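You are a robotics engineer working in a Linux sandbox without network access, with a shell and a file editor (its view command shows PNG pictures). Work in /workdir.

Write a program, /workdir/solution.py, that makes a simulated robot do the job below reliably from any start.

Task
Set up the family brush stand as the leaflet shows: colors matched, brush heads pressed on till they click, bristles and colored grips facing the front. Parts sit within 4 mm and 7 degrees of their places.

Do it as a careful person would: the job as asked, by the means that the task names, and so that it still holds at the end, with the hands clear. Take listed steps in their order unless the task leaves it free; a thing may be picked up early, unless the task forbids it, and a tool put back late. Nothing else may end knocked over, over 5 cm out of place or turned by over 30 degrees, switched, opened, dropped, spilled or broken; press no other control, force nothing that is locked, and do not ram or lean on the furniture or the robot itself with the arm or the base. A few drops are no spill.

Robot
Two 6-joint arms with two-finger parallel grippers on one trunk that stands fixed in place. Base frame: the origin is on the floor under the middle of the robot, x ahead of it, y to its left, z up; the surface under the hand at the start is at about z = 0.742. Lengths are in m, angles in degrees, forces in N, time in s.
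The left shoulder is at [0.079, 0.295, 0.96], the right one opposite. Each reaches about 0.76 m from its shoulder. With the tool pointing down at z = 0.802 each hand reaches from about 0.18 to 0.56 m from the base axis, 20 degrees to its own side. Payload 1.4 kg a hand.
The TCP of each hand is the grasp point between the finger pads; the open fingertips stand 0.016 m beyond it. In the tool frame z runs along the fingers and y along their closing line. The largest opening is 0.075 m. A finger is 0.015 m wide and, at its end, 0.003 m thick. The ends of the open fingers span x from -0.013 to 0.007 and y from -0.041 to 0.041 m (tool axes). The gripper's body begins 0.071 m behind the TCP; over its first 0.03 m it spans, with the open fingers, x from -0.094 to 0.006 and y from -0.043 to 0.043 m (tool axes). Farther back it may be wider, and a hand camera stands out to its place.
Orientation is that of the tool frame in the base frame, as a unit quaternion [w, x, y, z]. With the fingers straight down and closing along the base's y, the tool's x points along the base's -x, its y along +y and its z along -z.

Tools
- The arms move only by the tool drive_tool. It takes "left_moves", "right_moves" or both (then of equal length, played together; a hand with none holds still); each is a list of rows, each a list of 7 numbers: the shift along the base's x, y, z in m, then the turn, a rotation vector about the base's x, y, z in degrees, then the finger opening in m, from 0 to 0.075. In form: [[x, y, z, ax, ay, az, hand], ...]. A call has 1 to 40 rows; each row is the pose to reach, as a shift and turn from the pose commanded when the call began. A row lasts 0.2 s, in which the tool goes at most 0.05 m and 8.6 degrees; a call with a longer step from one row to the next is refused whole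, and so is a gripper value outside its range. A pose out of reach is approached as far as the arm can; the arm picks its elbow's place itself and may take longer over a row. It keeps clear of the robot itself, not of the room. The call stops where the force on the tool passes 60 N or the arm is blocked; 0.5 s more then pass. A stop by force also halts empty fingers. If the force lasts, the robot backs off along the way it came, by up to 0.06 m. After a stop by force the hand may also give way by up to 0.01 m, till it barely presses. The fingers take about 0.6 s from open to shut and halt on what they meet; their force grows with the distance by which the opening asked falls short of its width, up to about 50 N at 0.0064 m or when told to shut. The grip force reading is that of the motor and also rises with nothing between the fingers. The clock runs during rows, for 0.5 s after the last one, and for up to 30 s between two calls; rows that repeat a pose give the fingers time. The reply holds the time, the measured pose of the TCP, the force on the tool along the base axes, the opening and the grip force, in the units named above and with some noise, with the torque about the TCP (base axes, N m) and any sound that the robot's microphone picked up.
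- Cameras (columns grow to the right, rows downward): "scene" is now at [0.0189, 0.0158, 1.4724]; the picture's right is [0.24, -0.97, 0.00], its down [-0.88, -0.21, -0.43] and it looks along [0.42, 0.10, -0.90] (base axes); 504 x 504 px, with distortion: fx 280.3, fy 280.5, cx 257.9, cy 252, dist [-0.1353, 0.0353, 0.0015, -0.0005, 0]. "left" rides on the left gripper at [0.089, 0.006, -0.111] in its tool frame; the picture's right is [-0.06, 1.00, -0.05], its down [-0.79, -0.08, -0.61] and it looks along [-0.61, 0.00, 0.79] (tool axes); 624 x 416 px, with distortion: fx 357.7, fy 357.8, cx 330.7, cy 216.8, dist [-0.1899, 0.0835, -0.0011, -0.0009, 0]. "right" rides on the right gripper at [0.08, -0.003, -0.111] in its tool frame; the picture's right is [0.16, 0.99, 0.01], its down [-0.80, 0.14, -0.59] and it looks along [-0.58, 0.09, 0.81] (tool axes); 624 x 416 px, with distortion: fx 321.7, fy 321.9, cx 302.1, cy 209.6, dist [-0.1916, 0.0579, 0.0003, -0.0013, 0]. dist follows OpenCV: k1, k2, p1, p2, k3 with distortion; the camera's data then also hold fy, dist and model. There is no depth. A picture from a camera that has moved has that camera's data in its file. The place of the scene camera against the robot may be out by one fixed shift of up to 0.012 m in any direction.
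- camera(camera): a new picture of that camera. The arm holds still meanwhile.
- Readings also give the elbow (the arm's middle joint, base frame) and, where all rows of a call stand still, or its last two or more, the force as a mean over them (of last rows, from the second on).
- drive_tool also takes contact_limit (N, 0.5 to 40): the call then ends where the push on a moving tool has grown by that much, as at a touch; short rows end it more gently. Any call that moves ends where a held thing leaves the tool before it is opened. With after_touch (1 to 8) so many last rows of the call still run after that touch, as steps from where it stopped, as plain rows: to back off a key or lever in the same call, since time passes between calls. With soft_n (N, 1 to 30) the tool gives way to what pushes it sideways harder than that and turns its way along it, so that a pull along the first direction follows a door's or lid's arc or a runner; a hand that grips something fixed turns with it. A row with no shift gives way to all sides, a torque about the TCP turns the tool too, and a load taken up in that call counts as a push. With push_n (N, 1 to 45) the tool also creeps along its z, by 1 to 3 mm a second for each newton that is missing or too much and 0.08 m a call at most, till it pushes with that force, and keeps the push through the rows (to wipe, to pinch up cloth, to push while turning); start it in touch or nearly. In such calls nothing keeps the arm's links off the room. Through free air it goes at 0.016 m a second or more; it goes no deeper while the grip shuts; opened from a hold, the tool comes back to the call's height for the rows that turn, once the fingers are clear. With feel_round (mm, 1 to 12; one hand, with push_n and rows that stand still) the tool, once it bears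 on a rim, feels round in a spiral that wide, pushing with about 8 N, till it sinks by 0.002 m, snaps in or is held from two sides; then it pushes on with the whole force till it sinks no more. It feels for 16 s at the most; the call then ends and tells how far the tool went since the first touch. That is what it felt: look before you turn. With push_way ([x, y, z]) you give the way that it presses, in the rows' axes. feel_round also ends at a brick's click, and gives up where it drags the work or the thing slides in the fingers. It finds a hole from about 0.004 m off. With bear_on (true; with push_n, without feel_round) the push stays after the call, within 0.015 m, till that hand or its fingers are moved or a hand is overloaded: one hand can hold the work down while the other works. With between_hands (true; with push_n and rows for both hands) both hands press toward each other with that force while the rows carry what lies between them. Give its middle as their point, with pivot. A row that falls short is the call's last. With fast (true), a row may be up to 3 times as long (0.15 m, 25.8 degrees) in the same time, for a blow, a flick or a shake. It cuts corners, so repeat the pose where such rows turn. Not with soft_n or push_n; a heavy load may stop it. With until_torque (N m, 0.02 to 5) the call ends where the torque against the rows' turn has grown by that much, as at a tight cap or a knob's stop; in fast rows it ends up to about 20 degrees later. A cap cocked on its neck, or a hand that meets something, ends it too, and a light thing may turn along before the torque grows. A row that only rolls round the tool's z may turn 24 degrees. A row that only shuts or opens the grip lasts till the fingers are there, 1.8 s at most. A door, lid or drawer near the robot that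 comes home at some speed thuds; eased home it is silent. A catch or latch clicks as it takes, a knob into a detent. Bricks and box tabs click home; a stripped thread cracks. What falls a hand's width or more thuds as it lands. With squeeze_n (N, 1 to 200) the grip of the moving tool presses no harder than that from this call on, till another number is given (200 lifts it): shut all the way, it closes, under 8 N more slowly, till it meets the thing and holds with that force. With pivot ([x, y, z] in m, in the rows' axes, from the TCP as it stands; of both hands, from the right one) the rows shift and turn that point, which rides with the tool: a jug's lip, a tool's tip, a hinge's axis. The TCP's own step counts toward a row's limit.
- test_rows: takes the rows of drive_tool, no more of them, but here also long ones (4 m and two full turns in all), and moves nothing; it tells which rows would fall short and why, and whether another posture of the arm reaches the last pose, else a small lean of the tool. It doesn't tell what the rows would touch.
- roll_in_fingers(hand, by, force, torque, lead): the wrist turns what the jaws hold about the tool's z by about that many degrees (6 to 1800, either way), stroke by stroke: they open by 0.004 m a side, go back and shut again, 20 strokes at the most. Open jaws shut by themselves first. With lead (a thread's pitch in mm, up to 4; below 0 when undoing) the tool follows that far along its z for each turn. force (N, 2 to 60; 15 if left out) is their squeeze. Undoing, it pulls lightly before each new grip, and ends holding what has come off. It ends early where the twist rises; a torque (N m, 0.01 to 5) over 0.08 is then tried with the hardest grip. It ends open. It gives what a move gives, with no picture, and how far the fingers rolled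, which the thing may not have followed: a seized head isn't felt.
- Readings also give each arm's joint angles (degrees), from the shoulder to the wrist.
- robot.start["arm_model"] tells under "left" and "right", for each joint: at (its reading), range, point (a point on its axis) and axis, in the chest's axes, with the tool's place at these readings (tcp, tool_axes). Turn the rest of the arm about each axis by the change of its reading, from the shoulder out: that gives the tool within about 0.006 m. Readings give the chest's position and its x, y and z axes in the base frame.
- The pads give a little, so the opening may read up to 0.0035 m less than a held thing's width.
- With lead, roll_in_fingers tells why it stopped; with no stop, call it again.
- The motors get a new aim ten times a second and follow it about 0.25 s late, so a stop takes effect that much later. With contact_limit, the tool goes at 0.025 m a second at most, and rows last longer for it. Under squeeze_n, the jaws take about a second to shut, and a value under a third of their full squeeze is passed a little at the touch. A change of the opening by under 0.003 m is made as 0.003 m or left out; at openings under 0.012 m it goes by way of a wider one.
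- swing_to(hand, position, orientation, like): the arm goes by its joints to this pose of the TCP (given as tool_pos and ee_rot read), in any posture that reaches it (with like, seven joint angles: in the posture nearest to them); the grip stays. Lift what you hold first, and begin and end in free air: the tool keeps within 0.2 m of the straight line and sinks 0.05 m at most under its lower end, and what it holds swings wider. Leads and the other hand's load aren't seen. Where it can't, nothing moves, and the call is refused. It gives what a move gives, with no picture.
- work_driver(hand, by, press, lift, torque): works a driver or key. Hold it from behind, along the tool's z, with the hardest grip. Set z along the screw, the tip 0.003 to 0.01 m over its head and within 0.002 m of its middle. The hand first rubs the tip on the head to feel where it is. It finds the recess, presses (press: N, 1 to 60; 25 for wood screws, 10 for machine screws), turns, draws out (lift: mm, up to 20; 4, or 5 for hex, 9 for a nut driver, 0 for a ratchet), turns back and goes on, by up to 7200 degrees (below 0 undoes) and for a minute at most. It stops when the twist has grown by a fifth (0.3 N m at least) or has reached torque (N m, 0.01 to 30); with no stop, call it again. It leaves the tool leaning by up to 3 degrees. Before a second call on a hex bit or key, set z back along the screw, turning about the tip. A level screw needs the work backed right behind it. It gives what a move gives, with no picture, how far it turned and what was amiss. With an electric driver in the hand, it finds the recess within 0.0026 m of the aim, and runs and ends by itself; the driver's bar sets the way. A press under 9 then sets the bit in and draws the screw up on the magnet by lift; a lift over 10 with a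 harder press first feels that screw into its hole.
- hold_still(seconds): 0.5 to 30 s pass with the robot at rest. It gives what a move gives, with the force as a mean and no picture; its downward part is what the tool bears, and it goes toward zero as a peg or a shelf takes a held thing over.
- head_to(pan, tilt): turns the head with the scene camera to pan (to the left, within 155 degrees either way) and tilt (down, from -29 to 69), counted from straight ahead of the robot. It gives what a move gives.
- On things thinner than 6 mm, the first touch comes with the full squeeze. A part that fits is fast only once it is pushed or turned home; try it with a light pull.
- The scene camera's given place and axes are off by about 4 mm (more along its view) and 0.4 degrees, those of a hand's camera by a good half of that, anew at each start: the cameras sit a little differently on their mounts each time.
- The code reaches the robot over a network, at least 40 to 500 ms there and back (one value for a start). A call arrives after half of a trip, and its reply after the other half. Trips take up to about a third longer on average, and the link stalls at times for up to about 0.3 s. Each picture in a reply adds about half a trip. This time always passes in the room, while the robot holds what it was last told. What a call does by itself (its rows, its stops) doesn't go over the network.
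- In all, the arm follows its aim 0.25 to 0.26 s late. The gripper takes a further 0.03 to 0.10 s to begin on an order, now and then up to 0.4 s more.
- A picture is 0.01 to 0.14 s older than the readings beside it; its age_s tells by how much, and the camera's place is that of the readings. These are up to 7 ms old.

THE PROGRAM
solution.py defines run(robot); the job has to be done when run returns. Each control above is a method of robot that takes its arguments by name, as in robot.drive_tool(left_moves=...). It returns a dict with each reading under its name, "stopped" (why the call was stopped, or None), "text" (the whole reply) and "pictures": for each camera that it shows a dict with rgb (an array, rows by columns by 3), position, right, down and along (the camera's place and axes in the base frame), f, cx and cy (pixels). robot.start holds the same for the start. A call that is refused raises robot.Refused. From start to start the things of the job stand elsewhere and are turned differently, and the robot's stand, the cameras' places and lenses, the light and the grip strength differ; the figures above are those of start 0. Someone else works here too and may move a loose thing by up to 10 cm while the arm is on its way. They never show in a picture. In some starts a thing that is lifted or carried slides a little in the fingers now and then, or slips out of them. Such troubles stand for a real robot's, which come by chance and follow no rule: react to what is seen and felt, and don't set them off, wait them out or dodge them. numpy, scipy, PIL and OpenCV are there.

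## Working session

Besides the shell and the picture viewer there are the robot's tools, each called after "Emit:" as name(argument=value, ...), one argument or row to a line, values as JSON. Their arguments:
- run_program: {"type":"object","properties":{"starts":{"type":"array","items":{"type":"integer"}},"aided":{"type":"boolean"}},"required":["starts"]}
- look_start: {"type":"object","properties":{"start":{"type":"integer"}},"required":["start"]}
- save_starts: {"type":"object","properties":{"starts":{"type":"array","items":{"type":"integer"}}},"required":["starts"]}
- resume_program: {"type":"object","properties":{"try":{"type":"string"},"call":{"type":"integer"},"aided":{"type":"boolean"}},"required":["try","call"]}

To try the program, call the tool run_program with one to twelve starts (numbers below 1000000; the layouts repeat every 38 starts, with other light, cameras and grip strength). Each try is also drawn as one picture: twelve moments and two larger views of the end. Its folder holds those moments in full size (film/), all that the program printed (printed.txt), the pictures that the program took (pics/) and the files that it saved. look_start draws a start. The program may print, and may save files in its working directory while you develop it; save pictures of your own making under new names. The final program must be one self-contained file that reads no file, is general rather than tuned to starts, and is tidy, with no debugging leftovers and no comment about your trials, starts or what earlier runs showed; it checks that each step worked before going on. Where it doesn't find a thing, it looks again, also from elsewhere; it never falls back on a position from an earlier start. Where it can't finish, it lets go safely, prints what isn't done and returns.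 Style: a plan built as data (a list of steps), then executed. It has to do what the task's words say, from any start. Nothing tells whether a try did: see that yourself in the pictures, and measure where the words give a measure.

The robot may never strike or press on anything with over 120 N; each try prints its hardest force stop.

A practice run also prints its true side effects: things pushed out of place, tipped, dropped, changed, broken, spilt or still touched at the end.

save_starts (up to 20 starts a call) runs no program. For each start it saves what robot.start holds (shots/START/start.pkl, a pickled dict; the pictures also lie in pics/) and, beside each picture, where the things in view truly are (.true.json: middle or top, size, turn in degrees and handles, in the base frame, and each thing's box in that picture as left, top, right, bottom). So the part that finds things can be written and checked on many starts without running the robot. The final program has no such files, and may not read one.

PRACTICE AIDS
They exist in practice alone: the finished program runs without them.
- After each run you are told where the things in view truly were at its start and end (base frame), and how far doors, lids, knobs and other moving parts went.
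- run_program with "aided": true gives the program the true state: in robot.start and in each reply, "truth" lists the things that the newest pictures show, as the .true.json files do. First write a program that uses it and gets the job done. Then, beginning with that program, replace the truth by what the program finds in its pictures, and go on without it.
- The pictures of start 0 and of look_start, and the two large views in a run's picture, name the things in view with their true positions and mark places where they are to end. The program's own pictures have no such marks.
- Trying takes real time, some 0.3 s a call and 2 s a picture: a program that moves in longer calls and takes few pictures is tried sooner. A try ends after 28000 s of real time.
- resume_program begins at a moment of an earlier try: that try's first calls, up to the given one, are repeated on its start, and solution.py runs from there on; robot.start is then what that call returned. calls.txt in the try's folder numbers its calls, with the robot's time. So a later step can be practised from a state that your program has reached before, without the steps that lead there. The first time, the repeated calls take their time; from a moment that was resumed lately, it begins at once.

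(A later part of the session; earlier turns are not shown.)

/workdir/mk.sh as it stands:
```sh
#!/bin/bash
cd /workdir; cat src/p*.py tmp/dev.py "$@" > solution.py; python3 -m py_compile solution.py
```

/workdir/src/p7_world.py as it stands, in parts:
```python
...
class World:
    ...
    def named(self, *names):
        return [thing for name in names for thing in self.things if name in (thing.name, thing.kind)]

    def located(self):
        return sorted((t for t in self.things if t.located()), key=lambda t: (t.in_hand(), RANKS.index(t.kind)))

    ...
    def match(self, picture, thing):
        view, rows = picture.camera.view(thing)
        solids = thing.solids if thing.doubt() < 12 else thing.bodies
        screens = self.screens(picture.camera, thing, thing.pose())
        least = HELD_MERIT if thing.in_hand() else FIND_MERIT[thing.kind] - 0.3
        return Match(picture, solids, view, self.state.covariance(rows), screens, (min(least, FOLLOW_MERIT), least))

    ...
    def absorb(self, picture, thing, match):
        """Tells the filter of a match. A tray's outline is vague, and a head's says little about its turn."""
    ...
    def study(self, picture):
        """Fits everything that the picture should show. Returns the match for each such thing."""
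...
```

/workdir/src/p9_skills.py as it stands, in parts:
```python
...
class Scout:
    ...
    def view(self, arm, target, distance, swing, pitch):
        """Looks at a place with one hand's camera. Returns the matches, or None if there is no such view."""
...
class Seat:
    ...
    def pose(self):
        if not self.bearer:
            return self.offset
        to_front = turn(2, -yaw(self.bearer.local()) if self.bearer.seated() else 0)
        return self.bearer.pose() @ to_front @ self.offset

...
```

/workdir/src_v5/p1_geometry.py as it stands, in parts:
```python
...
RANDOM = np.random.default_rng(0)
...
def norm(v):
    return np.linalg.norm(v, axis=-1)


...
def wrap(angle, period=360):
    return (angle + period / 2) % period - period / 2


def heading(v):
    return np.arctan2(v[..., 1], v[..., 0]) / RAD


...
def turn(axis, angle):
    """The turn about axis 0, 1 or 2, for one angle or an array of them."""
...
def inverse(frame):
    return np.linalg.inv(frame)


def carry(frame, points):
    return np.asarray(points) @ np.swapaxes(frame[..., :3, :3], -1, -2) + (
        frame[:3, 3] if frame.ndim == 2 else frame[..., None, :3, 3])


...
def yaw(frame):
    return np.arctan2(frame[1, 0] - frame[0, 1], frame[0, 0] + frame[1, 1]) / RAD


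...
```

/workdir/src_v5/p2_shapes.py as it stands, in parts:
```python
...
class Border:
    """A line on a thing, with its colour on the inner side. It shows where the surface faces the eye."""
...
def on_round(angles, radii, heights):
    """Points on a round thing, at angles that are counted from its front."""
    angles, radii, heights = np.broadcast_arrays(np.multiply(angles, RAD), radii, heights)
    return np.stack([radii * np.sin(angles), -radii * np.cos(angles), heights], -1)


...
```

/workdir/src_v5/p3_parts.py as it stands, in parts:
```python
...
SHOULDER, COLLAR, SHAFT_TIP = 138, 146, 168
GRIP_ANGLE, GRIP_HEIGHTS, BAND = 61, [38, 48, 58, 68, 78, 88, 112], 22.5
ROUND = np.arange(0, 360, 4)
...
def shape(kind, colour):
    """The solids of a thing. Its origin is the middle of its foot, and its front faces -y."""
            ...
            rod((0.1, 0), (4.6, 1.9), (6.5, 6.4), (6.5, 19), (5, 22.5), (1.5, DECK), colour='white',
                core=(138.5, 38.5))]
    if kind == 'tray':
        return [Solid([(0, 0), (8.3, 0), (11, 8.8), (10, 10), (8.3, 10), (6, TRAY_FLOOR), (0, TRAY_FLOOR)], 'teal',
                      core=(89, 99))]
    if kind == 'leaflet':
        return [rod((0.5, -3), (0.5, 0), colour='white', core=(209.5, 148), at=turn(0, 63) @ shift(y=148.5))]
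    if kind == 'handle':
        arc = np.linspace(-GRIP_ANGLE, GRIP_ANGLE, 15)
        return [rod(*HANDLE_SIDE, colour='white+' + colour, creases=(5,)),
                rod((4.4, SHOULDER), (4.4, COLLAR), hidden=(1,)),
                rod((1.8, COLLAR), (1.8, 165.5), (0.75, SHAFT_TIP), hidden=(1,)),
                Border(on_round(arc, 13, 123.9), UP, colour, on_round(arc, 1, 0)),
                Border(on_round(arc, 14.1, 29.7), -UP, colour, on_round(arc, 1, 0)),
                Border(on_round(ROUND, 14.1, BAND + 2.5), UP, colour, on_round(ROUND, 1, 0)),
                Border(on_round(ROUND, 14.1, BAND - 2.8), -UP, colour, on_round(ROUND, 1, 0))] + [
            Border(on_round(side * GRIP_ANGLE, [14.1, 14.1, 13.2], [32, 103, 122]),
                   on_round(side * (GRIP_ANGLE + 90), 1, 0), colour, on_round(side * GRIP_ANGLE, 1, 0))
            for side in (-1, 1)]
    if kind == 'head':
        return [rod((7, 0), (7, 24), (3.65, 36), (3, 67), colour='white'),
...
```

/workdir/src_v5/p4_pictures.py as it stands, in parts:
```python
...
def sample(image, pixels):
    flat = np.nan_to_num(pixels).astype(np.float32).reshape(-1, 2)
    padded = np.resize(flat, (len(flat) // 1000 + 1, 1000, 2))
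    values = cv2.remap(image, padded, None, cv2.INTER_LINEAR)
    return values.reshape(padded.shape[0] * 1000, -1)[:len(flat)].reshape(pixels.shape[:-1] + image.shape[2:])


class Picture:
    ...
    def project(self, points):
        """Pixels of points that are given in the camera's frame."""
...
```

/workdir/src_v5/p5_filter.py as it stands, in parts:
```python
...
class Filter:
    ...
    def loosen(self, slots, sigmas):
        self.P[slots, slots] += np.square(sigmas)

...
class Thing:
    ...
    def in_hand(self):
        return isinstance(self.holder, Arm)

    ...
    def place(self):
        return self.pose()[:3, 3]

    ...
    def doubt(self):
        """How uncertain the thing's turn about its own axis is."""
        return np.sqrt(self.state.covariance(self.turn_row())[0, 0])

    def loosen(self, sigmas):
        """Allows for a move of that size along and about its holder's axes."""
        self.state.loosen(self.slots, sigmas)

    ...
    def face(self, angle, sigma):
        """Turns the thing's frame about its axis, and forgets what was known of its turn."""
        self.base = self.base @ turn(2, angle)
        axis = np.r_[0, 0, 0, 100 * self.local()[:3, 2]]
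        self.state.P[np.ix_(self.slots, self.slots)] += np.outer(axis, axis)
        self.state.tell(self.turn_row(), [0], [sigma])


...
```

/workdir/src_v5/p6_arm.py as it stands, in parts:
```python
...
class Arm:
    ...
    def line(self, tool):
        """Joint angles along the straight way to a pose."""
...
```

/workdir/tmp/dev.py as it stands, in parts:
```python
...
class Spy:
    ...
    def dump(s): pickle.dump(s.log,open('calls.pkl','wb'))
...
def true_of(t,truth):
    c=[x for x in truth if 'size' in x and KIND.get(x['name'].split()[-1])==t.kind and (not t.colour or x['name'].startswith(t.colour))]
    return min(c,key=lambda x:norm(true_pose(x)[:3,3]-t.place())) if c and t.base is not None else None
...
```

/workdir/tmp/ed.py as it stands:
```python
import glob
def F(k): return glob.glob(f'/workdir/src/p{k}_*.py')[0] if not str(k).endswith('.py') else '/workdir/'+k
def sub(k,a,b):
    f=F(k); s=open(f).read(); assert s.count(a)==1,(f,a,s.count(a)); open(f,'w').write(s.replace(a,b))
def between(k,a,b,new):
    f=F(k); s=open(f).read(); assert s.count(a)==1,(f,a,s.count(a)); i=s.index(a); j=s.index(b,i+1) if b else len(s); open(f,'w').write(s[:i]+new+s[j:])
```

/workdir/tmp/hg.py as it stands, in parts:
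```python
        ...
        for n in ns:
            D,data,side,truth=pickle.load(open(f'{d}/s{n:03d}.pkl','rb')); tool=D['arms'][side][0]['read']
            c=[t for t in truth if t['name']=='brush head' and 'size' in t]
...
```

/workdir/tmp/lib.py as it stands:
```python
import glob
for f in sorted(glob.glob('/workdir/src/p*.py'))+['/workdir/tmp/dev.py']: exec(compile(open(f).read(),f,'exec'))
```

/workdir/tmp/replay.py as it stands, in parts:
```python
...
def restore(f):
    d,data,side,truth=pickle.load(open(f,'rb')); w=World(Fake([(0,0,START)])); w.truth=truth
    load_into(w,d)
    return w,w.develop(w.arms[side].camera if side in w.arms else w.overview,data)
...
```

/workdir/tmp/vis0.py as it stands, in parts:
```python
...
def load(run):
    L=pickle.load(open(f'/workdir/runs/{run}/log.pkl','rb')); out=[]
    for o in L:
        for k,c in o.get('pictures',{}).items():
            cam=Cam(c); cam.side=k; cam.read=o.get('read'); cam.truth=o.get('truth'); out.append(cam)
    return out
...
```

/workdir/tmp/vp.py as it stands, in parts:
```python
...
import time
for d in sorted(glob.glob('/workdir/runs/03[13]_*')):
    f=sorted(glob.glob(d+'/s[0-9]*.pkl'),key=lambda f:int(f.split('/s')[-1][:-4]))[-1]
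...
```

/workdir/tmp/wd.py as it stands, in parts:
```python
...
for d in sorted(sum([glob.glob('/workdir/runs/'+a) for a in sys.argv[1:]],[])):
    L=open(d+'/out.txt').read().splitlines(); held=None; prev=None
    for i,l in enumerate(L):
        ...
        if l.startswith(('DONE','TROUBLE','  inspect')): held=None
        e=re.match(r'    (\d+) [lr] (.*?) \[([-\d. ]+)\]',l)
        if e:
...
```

```bash
cd /workdir/tmp; python3 - <<'E'
import pickle
L=pickle.load(open('/workdir/runs/035_start37/calls.pkl','rb'))
for n,(a,k,o) in enumerate(L):
    if a=='camera' and n<92:
        print(n,[(t['name'][:6],t['yaw']) for t in o['truth'] if t['name'] in('pink toothbrush handle','family brush stand') and 'yaw' in t],end='; ')
E
python3 zoom.py 4 400 035_start37:5:pinkhandle:0,0,75:70 035_start37:21:pinkhandle:0,0,75:70 035_start37:47:pinkhandle:0,0,75:70 035_start37:50:pinkhandle:0,0,75:70 && echo ok
```

```text
3 [('family', -96.0), ('pink t', -95.0)]; 5 [('family', -96.0), ('pink t', -95.0)]; 8 [('family', -96.0), ('pink t', -95.0)]; 10 [('family', -96.0), ('pink t', -95.0)]; 13 [('family', -96.0), ('pink t', -95.0)]; 15 [('family', -96.0), ('pink t', -95.0)]; 17 [('family', -96.0), ('pink t', -95.0)]; 21 [('family', -96.0), ('pink t', -95.0)]; 23 [('family', -96.0), ('pink t', -98.0)]; 32 [('family', -96.0), ('pink t', -97.0)]; 41 [('family', -96.0), ('pink t', -98.0)]; 43 [('family', -96.0), ('pink t', -98.0)]; 47 [('family', -96.0), ('pink t', -97.0)]; 50 [('family', -96.0), ('pink t', -97.0)]; 52 [('family', -96.0), ('pink t', -97.0)]; 55 [('family', -96.0), ('pink t', -97.0)]; 58 [('family', -96.0), ('pink t', -97.0)]; 60 [('family', -96.0), ('pink t', -97.0)]; 62 [('family', -96.0), ('pink t', -97.0)]; 66 [('family', -96.0), ('pink t', -97.0)]; 68 [('family', -96.0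), ('pink t', -98.0)]; 77 [('family', -96.0), ('pink t', -98.0)]; 79 [('family', -96.0), ('pink t', -98.0)]; 83 [('family', -96.0), ('pink t', -98.0)]; 86 [('family', -96.0), ('pink t', -98.0)]; 88 [('family', -96.0), ('pink t', -98.0)]; 90 [('family', -96.0), ('pink t', -98.0)]; ok
```

View /workdir/tmp/a.png

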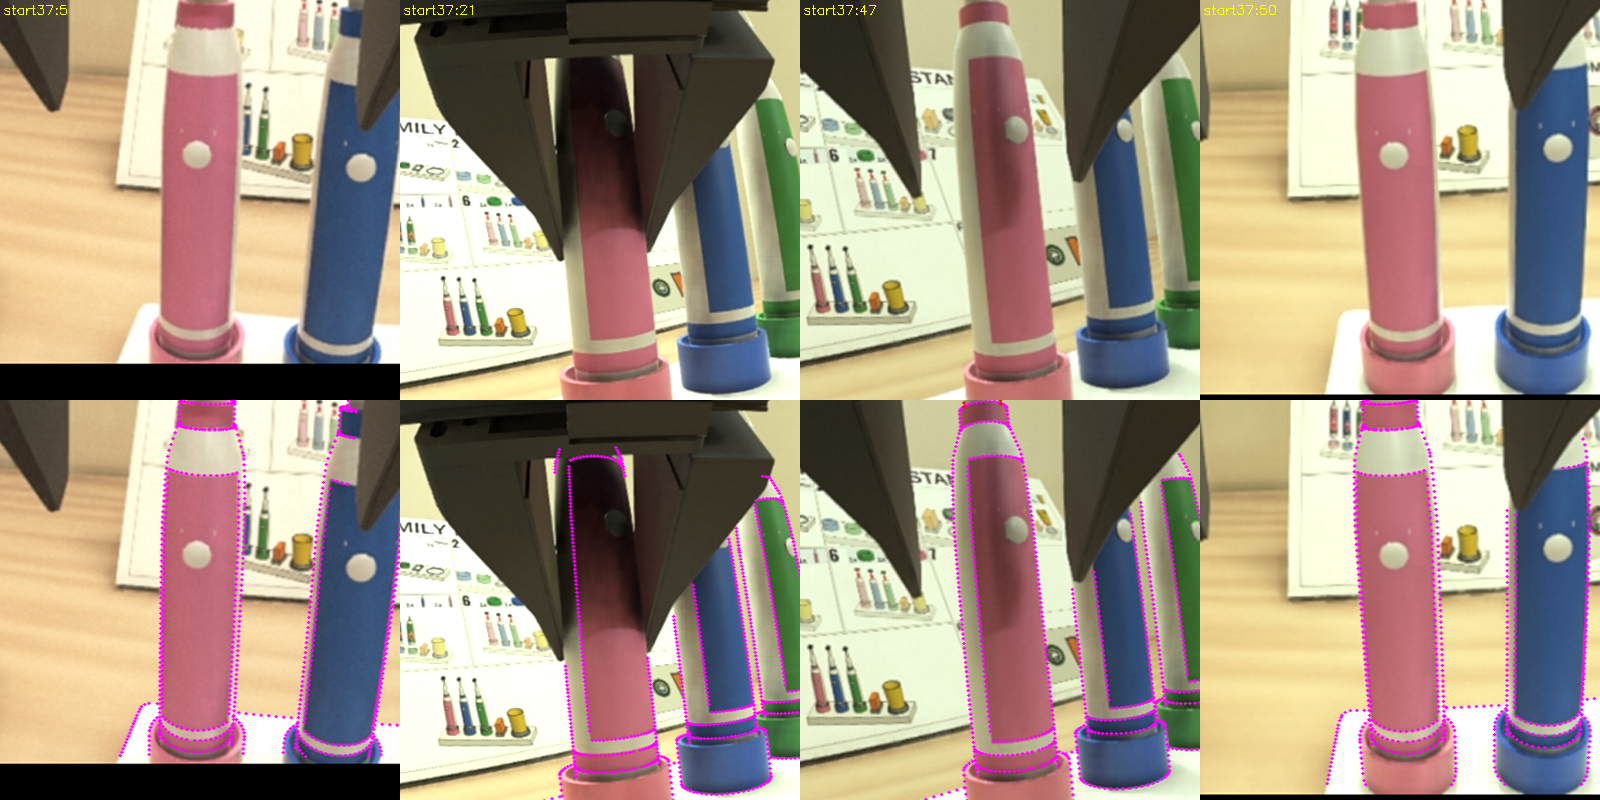

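```bash
cd /workdir; cat src/p2_shapes.py | sed -n '/^def on_round/,/^$/p;/^class Border/,$p'; cat > tmp/hb.py <<'E'
# collect unwrapped handle coats to find the button
from replay import *
import re
acc=[];
for d in sorted(glob.glob('/workdir/runs/03[13]_*')):
    L=open(d+'/out.txt').read().splitlines()
    for i,l in enumerate(L):
        m=re.match(r'  inspect (\w+ handle) doubt 0',l)
        if not m: continue
        n=next((int(x.group(1)) for k in L[i+1:i+6] if (x:=re.match(r'    (\d+) [lr] ',k))),None)
        if n is None or len(acc)>60 and RANDOM.random()<.6: continue
        w,p=restore(f'{d}/s{n:03d}.pkl'); ms=w.study(p); t=w.named(m.group(1))[0]
        if t in ms and ms[t].good and ms[t].share>.8:
            v=ms[t].view; az=wrap(heading(inverse(v)[:3,3])+90)
            if abs(az)<15:
                pts=on_round(np.arange(-100,100,1.)[None,:]*0.5,14.1,np.arange(115,70,-.123)[:,None]); im=sample(p.rgb,p.project(carry(v,pts))); acc.append(im)
print(len(acc))
im=np.hstack([np.mean(acc,0)]+acc[::max(len(acc)//6,1)][:6])[...,::-1].astype(np.uint8).copy()
for z in range(75,115,5): y=int((115-z)/.123); cv2.line(im,(0,y),(12,y),(0,0,0)); cv2.putText(im,str(z),(14,y+4),0,.35,(0,0,0))
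cv2.imwrite('a.png',im)
E
cd tmp; python3 hb.py
```

```text
class Border:
    """A line on a thing, with its colour on the inner side. It shows where the surface faces the eye."""

    def __init__(self, points, outward, colour, faces=None):
        points = np.array(points, float)
        self.lengths = np.r_[0, np.cumsum(norm(np.diff(points, axis=0)))]
        self.rows = np.c_[points, unit(np.gradient(points, self.lengths, axis=0)), outward + 0 * points,
                          np.ones(len(points)), (outward if faces is None else faces) + 0 * points]
        self.colour, self.least = colour, -1 if faces is None else 0.12

    def contour(self, eye, step):
        count = int(self.lengths[-1] / step) + 1
        along = (np.arange(count) + 0.5) / count * self.lengths[-1]
        rows = np.array([np.interp(along, self.lengths, column) for column in self.rows.T]).T
        return rows[(unit((eye - rows[:, :3]) * [1, 1, 0.5]) * rows[:, 10:]).sum(1) > self.least, :10]


def on_round(angles, radii, heights):
def on_round(angles, radii, heights):
    """Points on a round thing, at angles that are counted from its front."""
    """Points on a round thing, at angles that are counted from its front."""
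    angles, radii, heights = np.broadcast_arrays(np.multiply(angles, RAD), radii, heights)
    angles, radii, heights = np.broadcast_arrays(np.multiply(angles, RAD), radii, heights)
    return np.stack([radii * np.sin(angles), -radii * np.cos(angles), heights], -1)
    return np.stack([radii * np.sin(angles), -radii * np.cos(angles), heights], -1)



def rod(*side, **more):
    """A full solid from the (radius, height) points up its side."""
    return Solid([(0, side[0][1]), *side, (0, side[-1][1])], **more)

37
```

View /workdir/tmp/a.png

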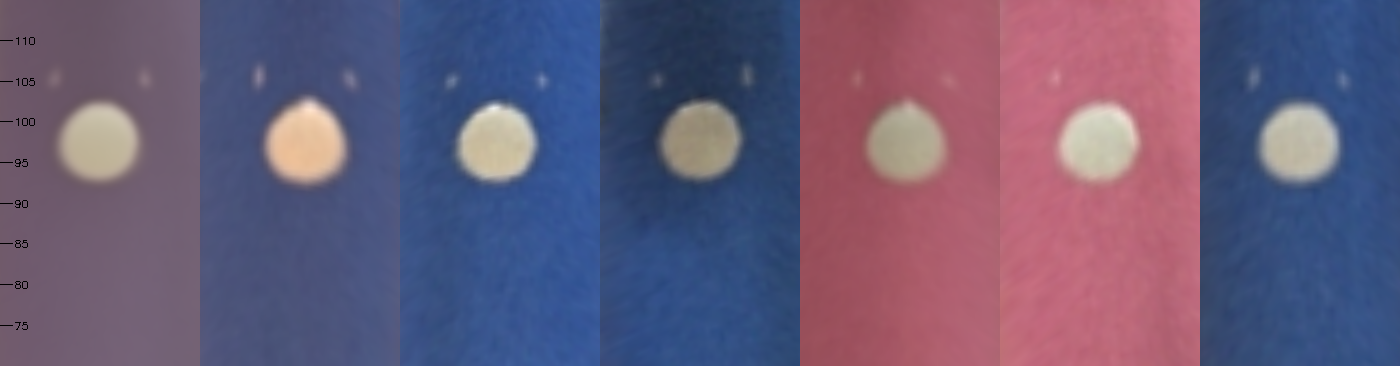

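```bash
cd /workdir/tmp; cat > hb2.py <<'E'
from replay import *
import re,os
R=[]
def variant(t,ga,by):
    global GRIP_ANGLE; GRIP_ANGLE=ga; s=shape('handle',t.colour)[:9]
    if by:
        c=carry(turn(0,90),on_round(np.arange(0,361,15),1,0))
        s.append(Border(4.9*c+[0,-by,97.5],-c,t.colour,(0,-0.2,0)))
    return s
V=[(61,0),(60,0),(62,0),(61,13.6),(61,14.1),(61,14.6)]
for d in sorted(glob.glob('/workdir/runs/03[13]_*'))[int(sys.argv[1])::2]:
    L=open(d+'/out.txt').read().splitlines(); C=[]
    for l in L:
        m=re.match(r'    (\d+) [lr] (\w+)handle\((\d+),',l)
        if m and int(m.group(3))>180: C.append((int(m.group(1)),m.group(2)+' handle'))
    for n,name in C[::max(len(C)//45,1)]:
        w,p=restore(f'{d}/s{n:03d}.pkl'); t=w.named(name)[0]; st=w.named('stand')[0]; x,y=true_of(t,w.truth),true_of(st,w.truth)
        if not(x and y) or t.doubt()>3 or not t.located() or norm(t.place()-st.place())>160: continue
        t.loosen([0.5,0.5,0.3,.3,.3,0]); t.face(0,3); x0,P0,b0=w.state.x.copy(),w.state.P.copy(),t.base.copy(); out=[]
        m=w.match(p,st)
        if m.good: w.absorb(p,st,m)
        x0,P0=w.state.x.copy(),w.state.P.copy(); az=wrap(heading(inverse(p.camera.view(t)[0])[:3,3])+90)
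        for v in V:
            w.state.x,w.state.P=x0.copy(),P0.copy(); t.solids=variant(t,*v); m=w.match(p,t)
            if m.good: w.absorb(p,t,m)
            out.append((wrap(yaw(t.pose())-yaw(st.pose())-x['yaw']+y['yaw']),t.doubt()))
        R.append((d,n,name,az,t.in_hand(),np.array(out)))
pickle.dump(R,open(f'hb{sys.argv[1]}.pkl','wb'))
E
(python3 hb2.py 0 & python3 hb2.py 1; wait); cat > hb3.py <<'E'
import pickle,numpy as np
np.set_printoptions(precision=1,suppress=True,linewidth=200)
R=pickle.load(open('hb0.pkl','rb'))+pickle.load(open('hb1.pkl','rb'))
az=np.array([r[3] for r in R]); E=np.array([r[5] for r in R]); H=np.array([r[4] for r in R])
for h in (0,1):
  for a,b in ((0,12),(12,25),(25,40),(40,55),(55,75),(75,100),(100,180)):
    k=(abs(az)>=a)&(abs(az)<b)&(H==h); e=E[k,:,0]*np.sign(az[k])[:,None]
    if k.sum(): print(h,a,b,k.sum(),'mean',e.mean(0),'rms',np.sqrt((e**2).mean(0)),'doubt',np.median(E[k,:,1],0)[[0,4]])
E
python3 hb3.py
```

```text
0 0 12 97 mean [0.6 0.7 0.6 0.4 0.5 0.5] rms [1.4 1.3 1.5 1.1 1.1 1.1] doubt [0.9 0.8]
0 12 25 75 mean [1.7 1.7 1.7 1.6 1.5 1.6] rms [1.9 1.9 1.9 1.7 1.7 1.8] doubt [0.7 0.7]
0 25 40 36 mean [1.4 1.4 1.4 1.3 1.3 1.4] rms [1.5 1.5 1.5 1.5 1.5 1.5] doubt [0.6 0.6]
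0 40 55 21 mean [1.3 1.3 1.4 1.3 1.3 1.3] rms [1.5 1.5 1.5 1.5 1.5 1.5] doubt [0.6 0.6]
0 55 75 19 mean [1.1 1.1 1.  0.7 1.  0.8] rms [1.7 1.7 1.6 0.8 1.4 0.9] doubt [0.5 0.5]
0 75 100 13 mean [0.4 0.4 0.4 0.3 0.4 0.4] rms [0.8 0.8 0.8 0.8 0.8 0.8] doubt [0.6 0.6]
0 100 180 28 mean [-0.   0.1  0.   0.1  0.1  0.1] rms [1.7 1.7 1.8 1.7 1.7 1.7] doubt [2. 2.]
1 0 12 9 mean [-1.5 -2.1 -2.1  0.2  0.3  0.4] rms [4.1 4.7 4.7 1.4 1.4 1.4] doubt [0.6 0.6]
1 12 25 6 mean [2.  2.  2.  1.9 1.8 1.7] rms [2.2 2.1 2.1 2.1 2.1 1.9] doubt [0.7 0.7]
1 25 40 5 mean [1.8 1.8 1.8 1.8 1.8 1.8] rms [1.9 1.9 1.9 1.9 1.9 1.8] doubt [0.5 0.5]
1 40 55 15 mean [2.1 2.1 2.  2.1 2.1 2. ] rms [2.2 2.2 2.1 2.2 2.1 2.1] doubt [0.5 0.5]
1 55 75 13 mean [0.7 0.7 0.7 0.7 0.7 0.7] rms [0.9 0.9 0.9 0.9 0.9 0.9] doubt [0.5 0.5]
1 75 100 15 mean [0.5 0.5 0.5 0.5 0.5 0.5] rms [0.7 0.8 0.7 0.7 0.7 0.7] doubt [0.5 0.5]
1 100 180 13 mean [-0.2 -0.2 -0.2 -0.2 -0.2 -0.1] rms [0.5 0.4 0.4 0.4 0.4 0.4] doubt [0.7 0.7]
```

```bash
cd /workdir/tmp; sed -i 's/global GRIP_ANGLE; GRIP_ANGLE=ga;/shape.__globals__["GRIP_ANGLE"]=ga;/; s/^V=.*/V=[(59.5,0),(62.5,0),(60,14.1),(59,14.1),(62,14.1),(63,14.1)]/' hb2.py; (python3 hb2.py 0 & python3 hb2.py 1; wait); python3 hb3.py
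```

```text
0 0 12 97 mean [ 0.9 -0.3  1.   1.4 -0.1 -0.7] rms [3.4 1.2 1.6 2.2 1.  1.4] doubt [0.9 0.8]
0 12 25 75 mean [ 3.1  0.4  2.4  3.3  0.8 -0.1] rms [3.1 0.9 2.5 3.3 1.  0.7] doubt [0.8 0.7]
0 25 40 36 mean [ 2.9 -0.   2.3  3.3  0.4 -0.5] rms [2.9 0.6 2.3 3.3 0.7 0.8] doubt [0.6 0.6]
0 40 55 21 mean [ 2.8 -0.1  2.3  3.3  0.4 -0.6] rms [2.9 0.8 2.4 3.4 0.8 1. ] doubt [0.6 0.6]
0 55 75 19 mean [ 2.3 -0.4  1.7  2.7  0.1 -0.9] rms [2.3 1.3 1.8 2.8 1.3 1.5] doubt [0.5 0.5]
0 75 100 13 mean [ 1.8 -1.1  1.3  2.3 -0.6 -1.6] rms [2.  1.3 1.5 2.4 0.9 1.7] doubt [0.6 0.6]
0 100 180 28 mean [ 0.7 -0.7  0.5  0.9 -0.2 -1. ] rms [1.7 2.2 1.6 1.7 2.  2.5] doubt [2.2 1.8]
1 0 12 9 mean [-1.7 -1.2  1.1  1.1 -0.2 -0.8] rms [5.7 2.1 2.  2.4 1.  1.1] doubt [0.6 0.6]
1 12 25 6 mean [ 3.4  0.6  2.9  3.8  1.  -0.2] rms [3.5 1.  3.  3.9 1.2 0.9] doubt [0.7 0.7]
1 25 40 5 mean [ 3.3  0.4  2.8  3.8  0.8 -0.2] rms [3.3 0.7 2.9 3.8 0.9 0.6] doubt [0.5 0.5]
1 40 55 15 mean [3.5 0.6 3.  4.  1.1 0.1] rms [3.6 0.9 3.1 4.1 1.3 0.6] doubt [0.5 0.5]
1 55 75 13 mean [ 2.2 -0.7  1.7  2.7 -0.2 -1.2] rms [2.3 0.9 1.8 2.7 0.5 1.3] doubt [0.5 0.5]
1 75 100 15 mean [ 1.9 -1.   1.4  2.4 -0.5 -1.5] rms [2.  1.1 1.6 2.5 0.8 1.6] doubt [0.5 0.5]
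1 100 180 13 mean [ 1.2 -1.5  0.7  1.7 -1.1 -2. ] rms [1.2 1.6 0.8 1.7 1.1 2.1] doubt [0.7 0.7]
```

```bash
cd /workdir/tmp; cat > e.py <<'E'
from ed import *
sub('3',"GRIP_ANGLE, GRIP_HEIGHTS, BAND = 61,","GRIP_ANGLE, GRIP_HEIGHTS, BAND = 62.3,")
sub('3',"""        arc = np.linspace(-GRIP_ANGLE, GRIP_ANGLE, 15)
""","""        arc, button = np.linspace(-GRIP_ANGLE, GRIP_ANGLE, 15), carry(turn(0, 90), on_round(ROUND, 1, 0))
""")
sub('3',"""                Border(on_round(arc, 13, 123.9)""","""                Border(4.9 * button + [0, -14.1, 97.5], -button, colour, (0, -0.2, 0)),
                Border(on_round(arc, 13, 123.9)""")
E
python3 e.py; cd ..; ./mk.sh && echo ok; cat tmp/ev.py; cat tmp/hy.py
```

```text
ok
# ev.py run... : events from out.txt merged with unintended true moves
import sys,pickle,re,glob,numpy as np
for d in sorted(sum([glob.glob('/workdir/runs/'+a) for a in sys.argv[1:]],[])):
    print('==',d[14:]); L=pickle.load(open(d+'/calls.pkl','rb')); last={}; ev=[]
    for n,(name,kw,o) in enumerate(L):
        for t in o.get('truth',[]) if name in('camera','start') else []:
            if 'size' in t and t['name'].split()[-1] in('stand','tray'):
                v=np.r_[np.array(t['centre'][:2])*1000,t['yaw']]; k=t['name'].split()[-2]
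                if k in last and np.abs(v-last[k][1]).max()>2.5: ev.append((n,f"MOVED {k} {last[k][0]}-{n} {np.round(v-last[k][1])}")); last[k]=[n,v]
                last.setdefault(k,[n,v])[0]=n
    n=0; done=[]
    for l in open(d+'/out.txt'):
        m=re.search(r'^\s*(?:[a-zA-Z_#]+ )*(\d+) ',l)
        if m and not l.lstrip().startswith(('wide','gap','inspect')): n=int(m.group(1))
        if l.startswith('DONE'): ev.append((n,'D:'+''.join(x[0] for x in l.split(' est')[0].split()[3:])+str(n)))
        elif re.search('TROUBLE|BLOCKED|##|Stopped|Error|may not',l): ev.append((n,re.sub(r"[\[\]']|work_on, |advance, ",'',l.strip().replace("'",''))[:110]))
    out=[]
    for _,e in sorted(ev,key=lambda x:x[0]):
        if not out or out[-1]!=e: out.append(e)
    print(' | '.join(out[:int(__import__('os').environ.get('N',34))]))
from replay import *
import re
for d in sorted(glob.glob('/workdir/runs/'+sys.argv[1])):
    L=pickle.load(open(d+'/calls.pkl','rb')); out=[]; got={}
    for n,(name,kw,o) in enumerate(L):
        T=[t for t in o.get('truth',[]) if 'size' in t]
        for t in T:
            if 'stand' in t['name']: sy=t['yaw']
        for h in T:
            if h['name']=='brush head':
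                for g in T:
                    if g['name'].endswith('toothbrush handle') and norm(np.subtract(g['centre'],h['centre'])[:2])<.012 and h['centre'][2]-g['centre'][2]<.101:
                        got.setdefault(g['name'][:4],[]).append((round(wrap(g['yaw']-sy)),round(wrap(h['yaw']-sy))))
    print(d[-12:],{k:(v[0],v[-1]) for k,v in got.items()})
```

Emit:
run_program(
  starts=[0,2,3,5,7,8,9,10],
  aided=true,
)

```text
start 0: the program ran to its end; ended at 1371 s after 661 calls; force stops 0; side effects: none; picture: runs/036_start0/film.png
truly, at the start (base frame, m): family brush stand middle [0.48, 0.104, 0.763], turned -88.0 degrees; pink toothbrush handle middle [0.41, 0.433, 0.83], turned 68.0 degrees; pink ring middle [0.416, -0.157, 0.75], turned 30.0 degrees; blue toothbrush handle middle [0.417, 0.373, 0.83], turned 4.0 degrees; blue ring middle [0.455, -0.221, 0.75], turned 125.0 degrees; green toothbrush handle middle [0.423, 0.314, 0.83], turned 24.0 degrees; green ring middle [0.41, -0.222, 0.75], turned -144.0 degrees; floss box middle [0.35, 0.494, 0.765], turned -61.0 degrees; gray drip saucer middle [0.332, -0.185, 0.753], turned -151.0 degrees; yellow rinsing cup middle [0.312, 0.346, 0.786], turned 98.0 degrees; brush head middle [0.478, -0.116, 0.783], turned -92.0 degrees; brush head middle [0.476, -0.174, 0.783], turned -89.0 degrees; brush head middle [0.469, -0.257, 0.783], turned -103.0 degrees; handle tray middle [0.352, 0.366, 0.75], turned -84.0 degrees; brush head tray middle [0.399, -0.187, 0.754], turned -98.0 degrees; toothbrush leaflet middle [0.739, 0.13, 0.874], turned -80.0 degrees
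truly, at the end (base frame, m): family brush stand middle [0.482, 0.105, 0.763], turned -87.0 degrees; pink toothbrush handle middle [0.477, 0.216, 0.85], turned -89.0 degrees; pink ring middle [0.477, 0.216, 0.908], turned 62.0 degrees; blue toothbrush handle middle [0.479, 0.165, 0.85], turned -92.0 degrees; blue ring middle [0.479, 0.165, 0.908], turned 178.0 degrees; green toothbrush handle middle [0.481, 0.113, 0.85], turned -88.0 degrees; floss box middle [0.484, 0.065, 0.789], turned -87.0 degrees; gray drip saucer middle [0.486, 0.001, 0.773], turned -98.0 degrees; yellow rinsing cup middle [0.485, 0.002, 0.81], turned 10.0 degrees; brush head middle [0.48, 0.113, 0.949], turned -83.0 degrees; brush head middle [0.477, 0.165, 0.949], turned -86.0 degrees; brush head middle [0.475, 0.216, 0.949], turned -88.0 degrees; handle tray middle [0.352, 0.366, 0.75], turned -84.0 degrees; blue pajama top middle [0.516, 0.641, 0.771], its own corners (two of the hem, then the upper outer ends) [[0.54, 0.653, 0.754], [0.516, 0.659, 0.743], [0.445, 0.72, 0.743], [0.556, 0.545, 0.757]], the middle of its top edge [0.468, 0.616, 0.743], 22% lying open; brush head tray middle [0.399, -0.188, 0.754], turned -98.0 degrees

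start 2: the program ran to its end; ended at 1234 s after 638 calls; force stops 0; side effects: none; picture: runs/036_start2/film.png
truly, at the start (base frame, m): family brush stand middle [0.498, 0.17, 0.761], turned -8.0 degrees; pink toothbrush handle middle [0.497, 0.281, 0.828], turned 111.0 degrees; pink ring middle [0.346, -0.332, 0.744], turned 26.0 degrees; blue toothbrush handle middle [0.518, 0.399, 0.828], turned -121.0 degrees; blue ring middle [0.375, -0.129, 0.748], turned -12.0 degrees; green toothbrush handle middle [0.507, 0.34, 0.828], turned 75.0 degrees; green ring middle [0.402, -0.343, 0.744], turned 107.0 degrees; floss box middle [0.431, 0.407, 0.767], turned -98.0 degrees; gray drip saucer middle [0.296, -0.227, 0.751], turned 167.0 degrees; yellow rinsing cup middle [0.386, 0.322, 0.784], turned 47.0 degrees; brush head middle [0.433, -0.158, 0.784], turned -154.0 degrees; brush head middle [0.424, -0.217, 0.784], turned -152.0 degrees; brush head middle [0.384, -0.275, 0.78], turned -117.0 degrees; brush head tray middle [0.36, -0.208, 0.752], turned -99.0 degrees; handle tray middle [0.443, 0.352, 0.748], turned -100.0 degrees
truly, at the end (base frame, m): family brush stand middle [0.498, 0.17, 0.761], turned -8.0 degrees; pink toothbrush handle middle [0.387, 0.185, 0.848], turned -8.0 degrees; blue toothbrush handle middle [0.438, 0.177, 0.848], turned -8.0 degrees; green toothbrush handle middle [0.49, 0.171, 0.848], turned -8.0 degrees; green ring middle [0.49, 0.172, 0.906], turned 98.0 degrees; floss box middle [0.538, 0.165, 0.787], turned 172.0 degrees; gray drip saucer middle [0.601, 0.156, 0.771], turned -175.0 degrees; yellow rinsing cup middle [0.599, 0.157, 0.808], turned 24.0 degrees; brush head middle [0.489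, 0.17, 0.946], turned -8.0 degrees; brush head middle [0.438, 0.176, 0.947], turned -7.0 degrees; brush head middle [0.386, 0.184, 0.947], turned -6.0 degrees; handle tray middle [0.443, 0.352, 0.748], turned -100.0 degrees; brush head tray middle [0.359, -0.208, 0.752], turned -99.0 degrees

start 3: the program ran to its end; ended at 1234 s after 690 calls; force stops 0; side effects: none; picture: runs/036_start3/film.png
truly, at the start (base frame, m): family brush stand middle [0.538, -0.041, 0.752], turned 13.0 degrees; pink toothbrush handle middle [0.552, 0.27, 0.819], turned 0.0 degrees; pink ring middle [0.463, -0.34, 0.739], turned 26.0 degrees; blue toothbrush handle middle [0.544, 0.21, 0.819], turned -4.0 degrees; blue ring middle [0.454, -0.282, 0.739], turned -74.0 degrees; green toothbrush handle middle [0.536, 0.151, 0.819], turned -12.0 degrees; green ring middle [0.363, -0.445, 0.735], turned 25.0 degrees; floss box middle [0.427, 0.259, 0.758], turned 87.0 degrees; gray drip saucer middle [0.363, -0.366, 0.742], turned -54.0 degrees; yellow rinsing cup middle [0.452, 0.162, 0.775], turned -145.0 degrees; brush head middle [0.533, -0.264, 0.772], turned -96.0 degrees; brush head middle [0.496, -0.325, 0.772], turned -80.0 degrees; brush head middle [0.517, -0.392, 0.772], turned -93.0 degrees; brush head tray middle [0.447, -0.334, 0.743], turned -98.0 degrees; handle tray middle [0.48, 0.219, 0.739], turned -98.0 degrees
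truly, at the end (base frame, m): family brush stand middle [0.538, -0.04, 0.752], turned 13.0 degrees; pink toothbrush handle middle [0.429, -0.066, 0.839], turned 13.0 degrees; blue toothbrush handle middle [0.479, -0.054, 0.839], turned 13.0 degrees; blue ring middle [0.479, -0.055, 0.897], turned -21.0 degrees; green toothbrush handle middle [0.53, -0.042, 0.839], turned 13.0 degrees; green ring middle [0.53, -0.042, 0.897], turned 147.0 degrees; floss box middle [0.577, -0.031, 0.778], turned -167.0 degrees; gray drip saucer middle [0.638, -0.017, 0.762], turned -8.0 degrees; yellow rinsing cup middle [0.636, -0.017, 0.799], turned -173.0 degrees; brush head middle [0.53, -0.044, 0.938], turned 13.0 degrees; brush head middle [0.479, -0.056, 0.938], turned 14.0 degrees; brush head middle [0.429, -0.068, 0.938], turned 14.0 degrees; brush head tray middle [0.451, -0.332, 0.743], turned -98.0 degrees; handle tray middle [0.476, 0.221, 0.739], turned -98.0 degrees

start 5: the program ran to its end; ended at 1097 s after 619 calls; force stops 0; side effects: none; picture: runs/036_start5/film.png
truly, at the start (base frame, m): family brush stand middle [0.409, 0.081, 0.763], turned 128.0 degrees; pink toothbrush handle middle [0.328, 0.445, 0.83], turned -156.0 degrees; pink ring middle [0.47, -0.307, 0.746], turned -94.0 degrees; blue toothbrush handle middle [0.36, 0.329, 0.83], turned -179.0 degrees; blue ring middle [0.383, -0.133, 0.75], turned 139.0 degrees; green toothbrush handle middle [0.344, 0.387, 0.83], turned 79.0 degrees; green ring middle [0.362, -0.202, 0.75], turned -52.0 degrees; floss box middle [0.223, 0.492, 0.765], turned 17.0 degrees; gray drip saucer middle [0.321, -0.172, 0.754], turned -99.0 degrees; yellow rinsing cup middle [0.236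, 0.34, 0.787], turned 173.0 degrees; brush head middle [0.432, -0.124, 0.787], turned -87.0 degrees; brush head middle [0.425, -0.211, 0.783], turned -68.0 degrees; brush head middle [0.44, -0.257, 0.783], turned -89.0 degrees; brush head tray middle [0.372, -0.186, 0.754], turned -87.0 degrees; handle tray middle [0.281, 0.37, 0.75], turned -75.0 degrees; toothbrush leaflet middle [0.696, 0.148, 0.875], turned -67.0 degrees
truly, at the end (base frame, m): family brush stand middle [0.41, 0.085, 0.763], turned 126.0 degrees; pink toothbrush handle middle [0.476, -0.005, 0.85], turned 126.0 degrees; blue toothbrush handle middle [0.446, 0.037, 0.85], turned 128.0 degrees; green toothbrush handle middle [0.414, 0.078, 0.85], turned 127.0 degrees; green ring middle [0.414, 0.079, 0.909], turned -20.0 degrees; floss box middle [0.387, 0.117, 0.789], turned -54.0 degrees; gray drip saucer middle [0.348, 0.168, 0.774], turned -66.0 degrees; yellow rinsing cup middle [0.348, 0.167, 0.811], turned 171.0 degrees; brush head middle [0.478, -0.004, 0.949], turned 126.0 degrees; brush head middle [0.447, 0.038, 0.949], turned 127.0 degrees; brush head middle [0.416, 0.079, 0.949], turned 126.0 degrees; handle tray middle [0.281, 0.37, 0.75], turned -75.0 degrees; blue pajama top middle [0.479, 0.648, 0.772], its own corners (two of the hem, then the upper outer ends) [[0.503, 0.66, 0.754], [0.479, 0.666, 0.744], [0.409, 0.728, 0.744], [0.518, 0.552, 0.758]], the middle of its top edge [0.431, 0.623, 0.744], 22% lying open; brush head tray middle [0.372, -0.187, 0.754], turned -88.0 degrees

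start 7: the program ran to its end; ended at 1841 s after 836 calls; force stops 1, the hardest at 60 N; side effects: none; picture: runs/036_start7/film.png
truly, at the start (base frame, m): family brush stand middle [0.451, 0.06, 0.751], turned 174.0 degrees; pink toothbrush handle middle [0.432, 0.393, 0.818], turned -47.0 degrees; pink ring middle [0.249, -0.324, 0.734], turned -98.0 degrees; blue toothbrush handle middle [0.42, 0.334, 0.818], turned 86.0 degrees; blue ring middle [0.36, -0.157, 0.738], turned -4.0 degrees; green toothbrush handle middle [0.409, 0.275, 0.818], turned 165.0 degrees; green ring middle [0.353, -0.337, 0.734], turned -16.0 degrees; floss box middle [0.475, 0.475, 0.753], turned -174.0 degrees; gray drip saucer middle [0.312, -0.212, 0.742], turned 96.0 degrees; yellow rinsing cup middle [0.288, 0.317, 0.775], turned -37.0 degrees; brush head middle [0.409, -0.153, 0.775], turned -96.0 degrees; brush head middle [0.402, -0.212, 0.775], turned -96.0 degrees; brush head middle [0.396, -0.272, 0.775], turned -96.0 degrees; brush head tray middle [0.339, -0.206, 0.742], turned -96.0 degrees; handle tray middle [0.356, 0.346, 0.738], turned -101.0 degrees; toothbrush leaflet middle [0.732, 0.014, 0.863], turned -96.0 degrees
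truly, at the end (base frame, m): family brush stand middle [0.453, 0.062, 0.751], turned 174.0 degrees; pink toothbrush handle middle [0.564, 0.05, 0.838], turned 173.0 degrees; blue toothbrush handle middle [0.513, 0.056, 0.838], turned 175.0 degrees; green toothbrush handle middle [0.461, 0.061, 0.838], turned 172.0 degrees; floss box middle [0.413, 0.067, 0.777], turned 173.0 degrees; gray drip saucer middle [0.35, 0.074, 0.762], turned 122.0 degrees; yellow rinsing cup middle [0.348, 0.074, 0.799], turned -86.0 degrees; brush head middle [0.564, 0.051, 0.937], turned 174.0 degrees; brush head middle [0.513, 0.057, 0.937], turned 173.0 degrees; brush head middle [0.461, 0.062, 0.937], turned 172.0 degrees; handle tray middle [0.355, 0.346, 0.738], turned -101.0 degrees; brush head tray middle [0.343, -0.207, 0.742], turned -95.0 degrees

start 8: the program ran to its end; ended at 1120 s after 568 calls; force stops 0; side effects: none; picture: runs/036_start8/film.png
truly, at the start (base frame, m): family brush stand middle [0.526, 0.127, 0.766], turned -23.0 degrees; pink toothbrush handle middle [0.527, 0.368, 0.833], turned 63.0 degrees; pink ring middle [0.439, -0.304, 0.749], turned 3.0 degrees; blue toothbrush handle middle [0.526, 0.308, 0.833], turned -37.0 degrees; blue ring middle [0.446, -0.218, 0.753], turned 14.0 degrees; green toothbrush handle middle [0.527, 0.428, 0.833], turned 163.0 degrees; green ring middle [0.476, -0.092, 0.753], turned -37.0 degrees; floss box middle [0.382, 0.384, 0.772], turned 12.0 degrees; gray drip saucer middle [0.391, -0.18, 0.757], turned -103.0 degrees; yellow rinsing cup middle [0.409, 0.311, 0.789], turned 84.0 degrees; brush head middle [0.52, -0.101, 0.79], turned -86.0 degrees; brush head middle [0.525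, -0.16, 0.79], turned -134.0 degrees; brush head middle [0.528, -0.221, 0.79], turned -86.0 degrees; handle tray middle [0.462, 0.369, 0.753], turned -91.0 degrees; brush head tray middle [0.461, -0.165, 0.757], turned -86.0 degrees
truly, at the end (base frame, m): family brush stand middle [0.527, 0.128, 0.766], turned -23.0 degrees; pink toothbrush handle middle [0.424, 0.171, 0.853], turned -23.0 degrees; pink ring middle [0.424, 0.172, 0.911], turned 47.0 degrees; blue toothbrush handle middle [0.473, 0.151, 0.853], turned -23.0 degrees; blue ring middle [0.473, 0.152, 0.911], turned 34.0 degrees; green toothbrush handle middle [0.52, 0.131, 0.853], turned -22.0 degrees; green ring middle [0.521, 0.131, 0.911], turned 8.0 degrees; floss box middle [0.564, 0.112, 0.792], turned -23.0 degrees; gray drip saucer middle [0.623, 0.088, 0.777], turned -103.0 degrees; yellow rinsing cup middle [0.621, 0.089, 0.813], turned 62.0 degrees; brush head middle [0.52, 0.13, 0.952], turned -20.0 degrees; brush head middle [0.472, 0.15, 0.952], turned -23.0 degrees; brush head middle [0.423, 0.17, 0.952], turned -20.0 degrees; handle tray middle [0.459, 0.369, 0.753], turned -91.0 degrees; brush head tray middle [0.461, -0.167, 0.757], turned -86.0 degrees

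start 9: the program ran to its end; ended at 1231 s after 589 calls; force stops 0; side effects: none; picture: runs/036_start9/film.png
truly, at the start (base frame, m): family brush stand middle [0.478, 0.051, 0.77], turned -9.0 degrees; pink toothbrush handle middle [0.505, 0.259, 0.837], turned 162.0 degrees; pink ring middle [0.457, -0.344, 0.753], turned 143.0 degrees; blue toothbrush handle middle [0.505, 0.319, 0.837], turned 41.0 degrees; blue ring middle [0.431, -0.169, 0.757], turned 94.0 degrees; green toothbrush handle middle [0.505, 0.379, 0.837], turned -46.0 degrees; green ring middle [0.364, -0.26, 0.757], turned -159.0 degrees; floss box middle [0.418, 0.39, 0.776], turned -110.0 degrees; gray drip saucer middle [0.339, -0.213, 0.761], turned -173.0 degrees; yellow rinsing cup middle [0.415, 0.27, 0.793], turned 70.0 degrees; brush head middle [0.483, -0.155, 0.794], turned -96.0 degrees; brush head middle [0.477, -0.215, 0.794], turned -96.0 degrees; brush head middle [0.471, -0.276, 0.794], turned -45.0 degrees; handle tray middle [0.44, 0.319, 0.757], turned -90.0 degrees; brush head tray middle [0.414, -0.208, 0.761], turned -96.0 degrees
truly, at the end (base frame, m): family brush stand middle [0.478, 0.051, 0.77], turned -9.0 degrees; pink toothbrush handle middle [0.367, 0.069, 0.857], turned -11.0 degrees; pink ring middle [0.368, 0.069, 0.915], turned -164.0 degrees; blue toothbrush handle middle [0.419, 0.061, 0.857], turned -7.0 degrees; blue ring middle [0.419, 0.061, 0.915], turned 114.0 degrees; green toothbrush handle middle [0.47, 0.052, 0.857], turned -9.0 degrees; green ring middle [0.47, 0.053, 0.915], turned -126.0 degrees; floss box middle [0.517, 0.045, 0.796], turned 171.0 degrees; gray drip saucer middle [0.581, 0.036, 0.781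], turned 180.0 degrees; yellow rinsing cup middle [0.579, 0.037, 0.817], turned 48.0 degrees; brush head middle [0.469, 0.051, 0.956], turned -7.0 degrees; brush head middle [0.419, 0.059, 0.956], turned -10.0 degrees; brush head middle [0.367, 0.068, 0.956], turned -9.0 degrees; handle tray middle [0.439, 0.319, 0.757], turned -90.0 degrees; brush head tray middle [0.418, -0.207, 0.761], turned -96.0 degrees

start 10: the program ran to its end; ended at 1470 s after 771 calls; force stops 0; side effects: none; picture: runs/036_start10/film.png
truly, at the start (base frame, m): family brush stand middle [0.495, 0.03, 0.768], turned 167.0 degrees; pink toothbrush handle middle [0.475, 0.293, 0.835], turned 153.0 degrees; pink ring middle [0.433, -0.42, 0.751], turned -101.0 degrees; blue toothbrush handle middle [0.464, 0.234, 0.835], turned -65.0 degrees; blue ring middle [0.517, -0.228, 0.755], turned 28.0 degrees; green toothbrush handle middle [0.486, 0.352, 0.835], turned 77.0 degrees; green ring middle [0.482, -0.409, 0.751], turned 174.0 degrees; floss box middle [0.432, 0.345, 0.774], turned -154.0 degrees; gray drip saucer middle [0.412, -0.276, 0.758], turned 143.0 degrees; yellow rinsing cup middle [0.35, 0.279, 0.791], turned -149.0 degrees; brush head middle [0.574, -0.234, 0.788], turned -93.0 degrees; handle tray middle [0.411, 0.304, 0.755], turned -100.0 degrees; brush head tray middle [0.484, -0.288, 0.759], turned -99.0 degrees; blue pajama top middle [0.647, 0.54, 0.776], its own corners (two of the hem, then the upper outer ends) [[0.671, 0.551, 0.759], [0.648, 0.559, 0.748], [0.582, 0.625, 0.748], [0.678, 0.442, 0.762]], the middle of its top edge [0.596, 0.52, 0.748], 22% lying open
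truly, at the end (base frame, m): family brush stand middle [0.49, 0.033, 0.768], turned 167.0 degrees; pink toothbrush handle middle [0.599, 0.008, 0.855], turned 167.0 degrees; pink ring middle [0.599, 0.008, 0.913], turned -47.0 degrees; blue toothbrush handle middle [0.549, 0.02, 0.855], turned 167.0 degrees; blue ring middle [0.549, 0.019, 0.913], turned 86.0 degrees; green toothbrush handle middle [0.497, 0.031, 0.855], turned 168.0 degrees; floss box middle [0.45, 0.042, 0.794], turned 168.0 degrees; gray drip saucer middle [0.388, 0.056, 0.778], turned 164.0 degrees; yellow rinsing cup middle [0.386, 0.057, 0.815], turned 177.0 degrees; brush head middle [0.599, 0.01, 0.954], turned 166.0 degrees; brush head middle [0.549, 0.021, 0.954], turned 169.0 degrees; brush head middle [0.498, 0.032, 0.954], turned 168.0 degrees; handle tray middle [0.41, 0.304, 0.755], turned -100.0 degrees; brush head tray middle [0.484, -0.287, 0.759], turned -99.0 degrees; blue pajama top middle [0.647, 0.54, 0.776], its own corners (two of the hem, then the upper outer ends) [[0.671, 0.551, 0.759], [0.648, 0.559, 0.748], [0.582, 0.625, 0.748], [0.678, 0.442, 0.762]], the middle of its top edge [0.596, 0.52, 0.748], 22% lying open
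```

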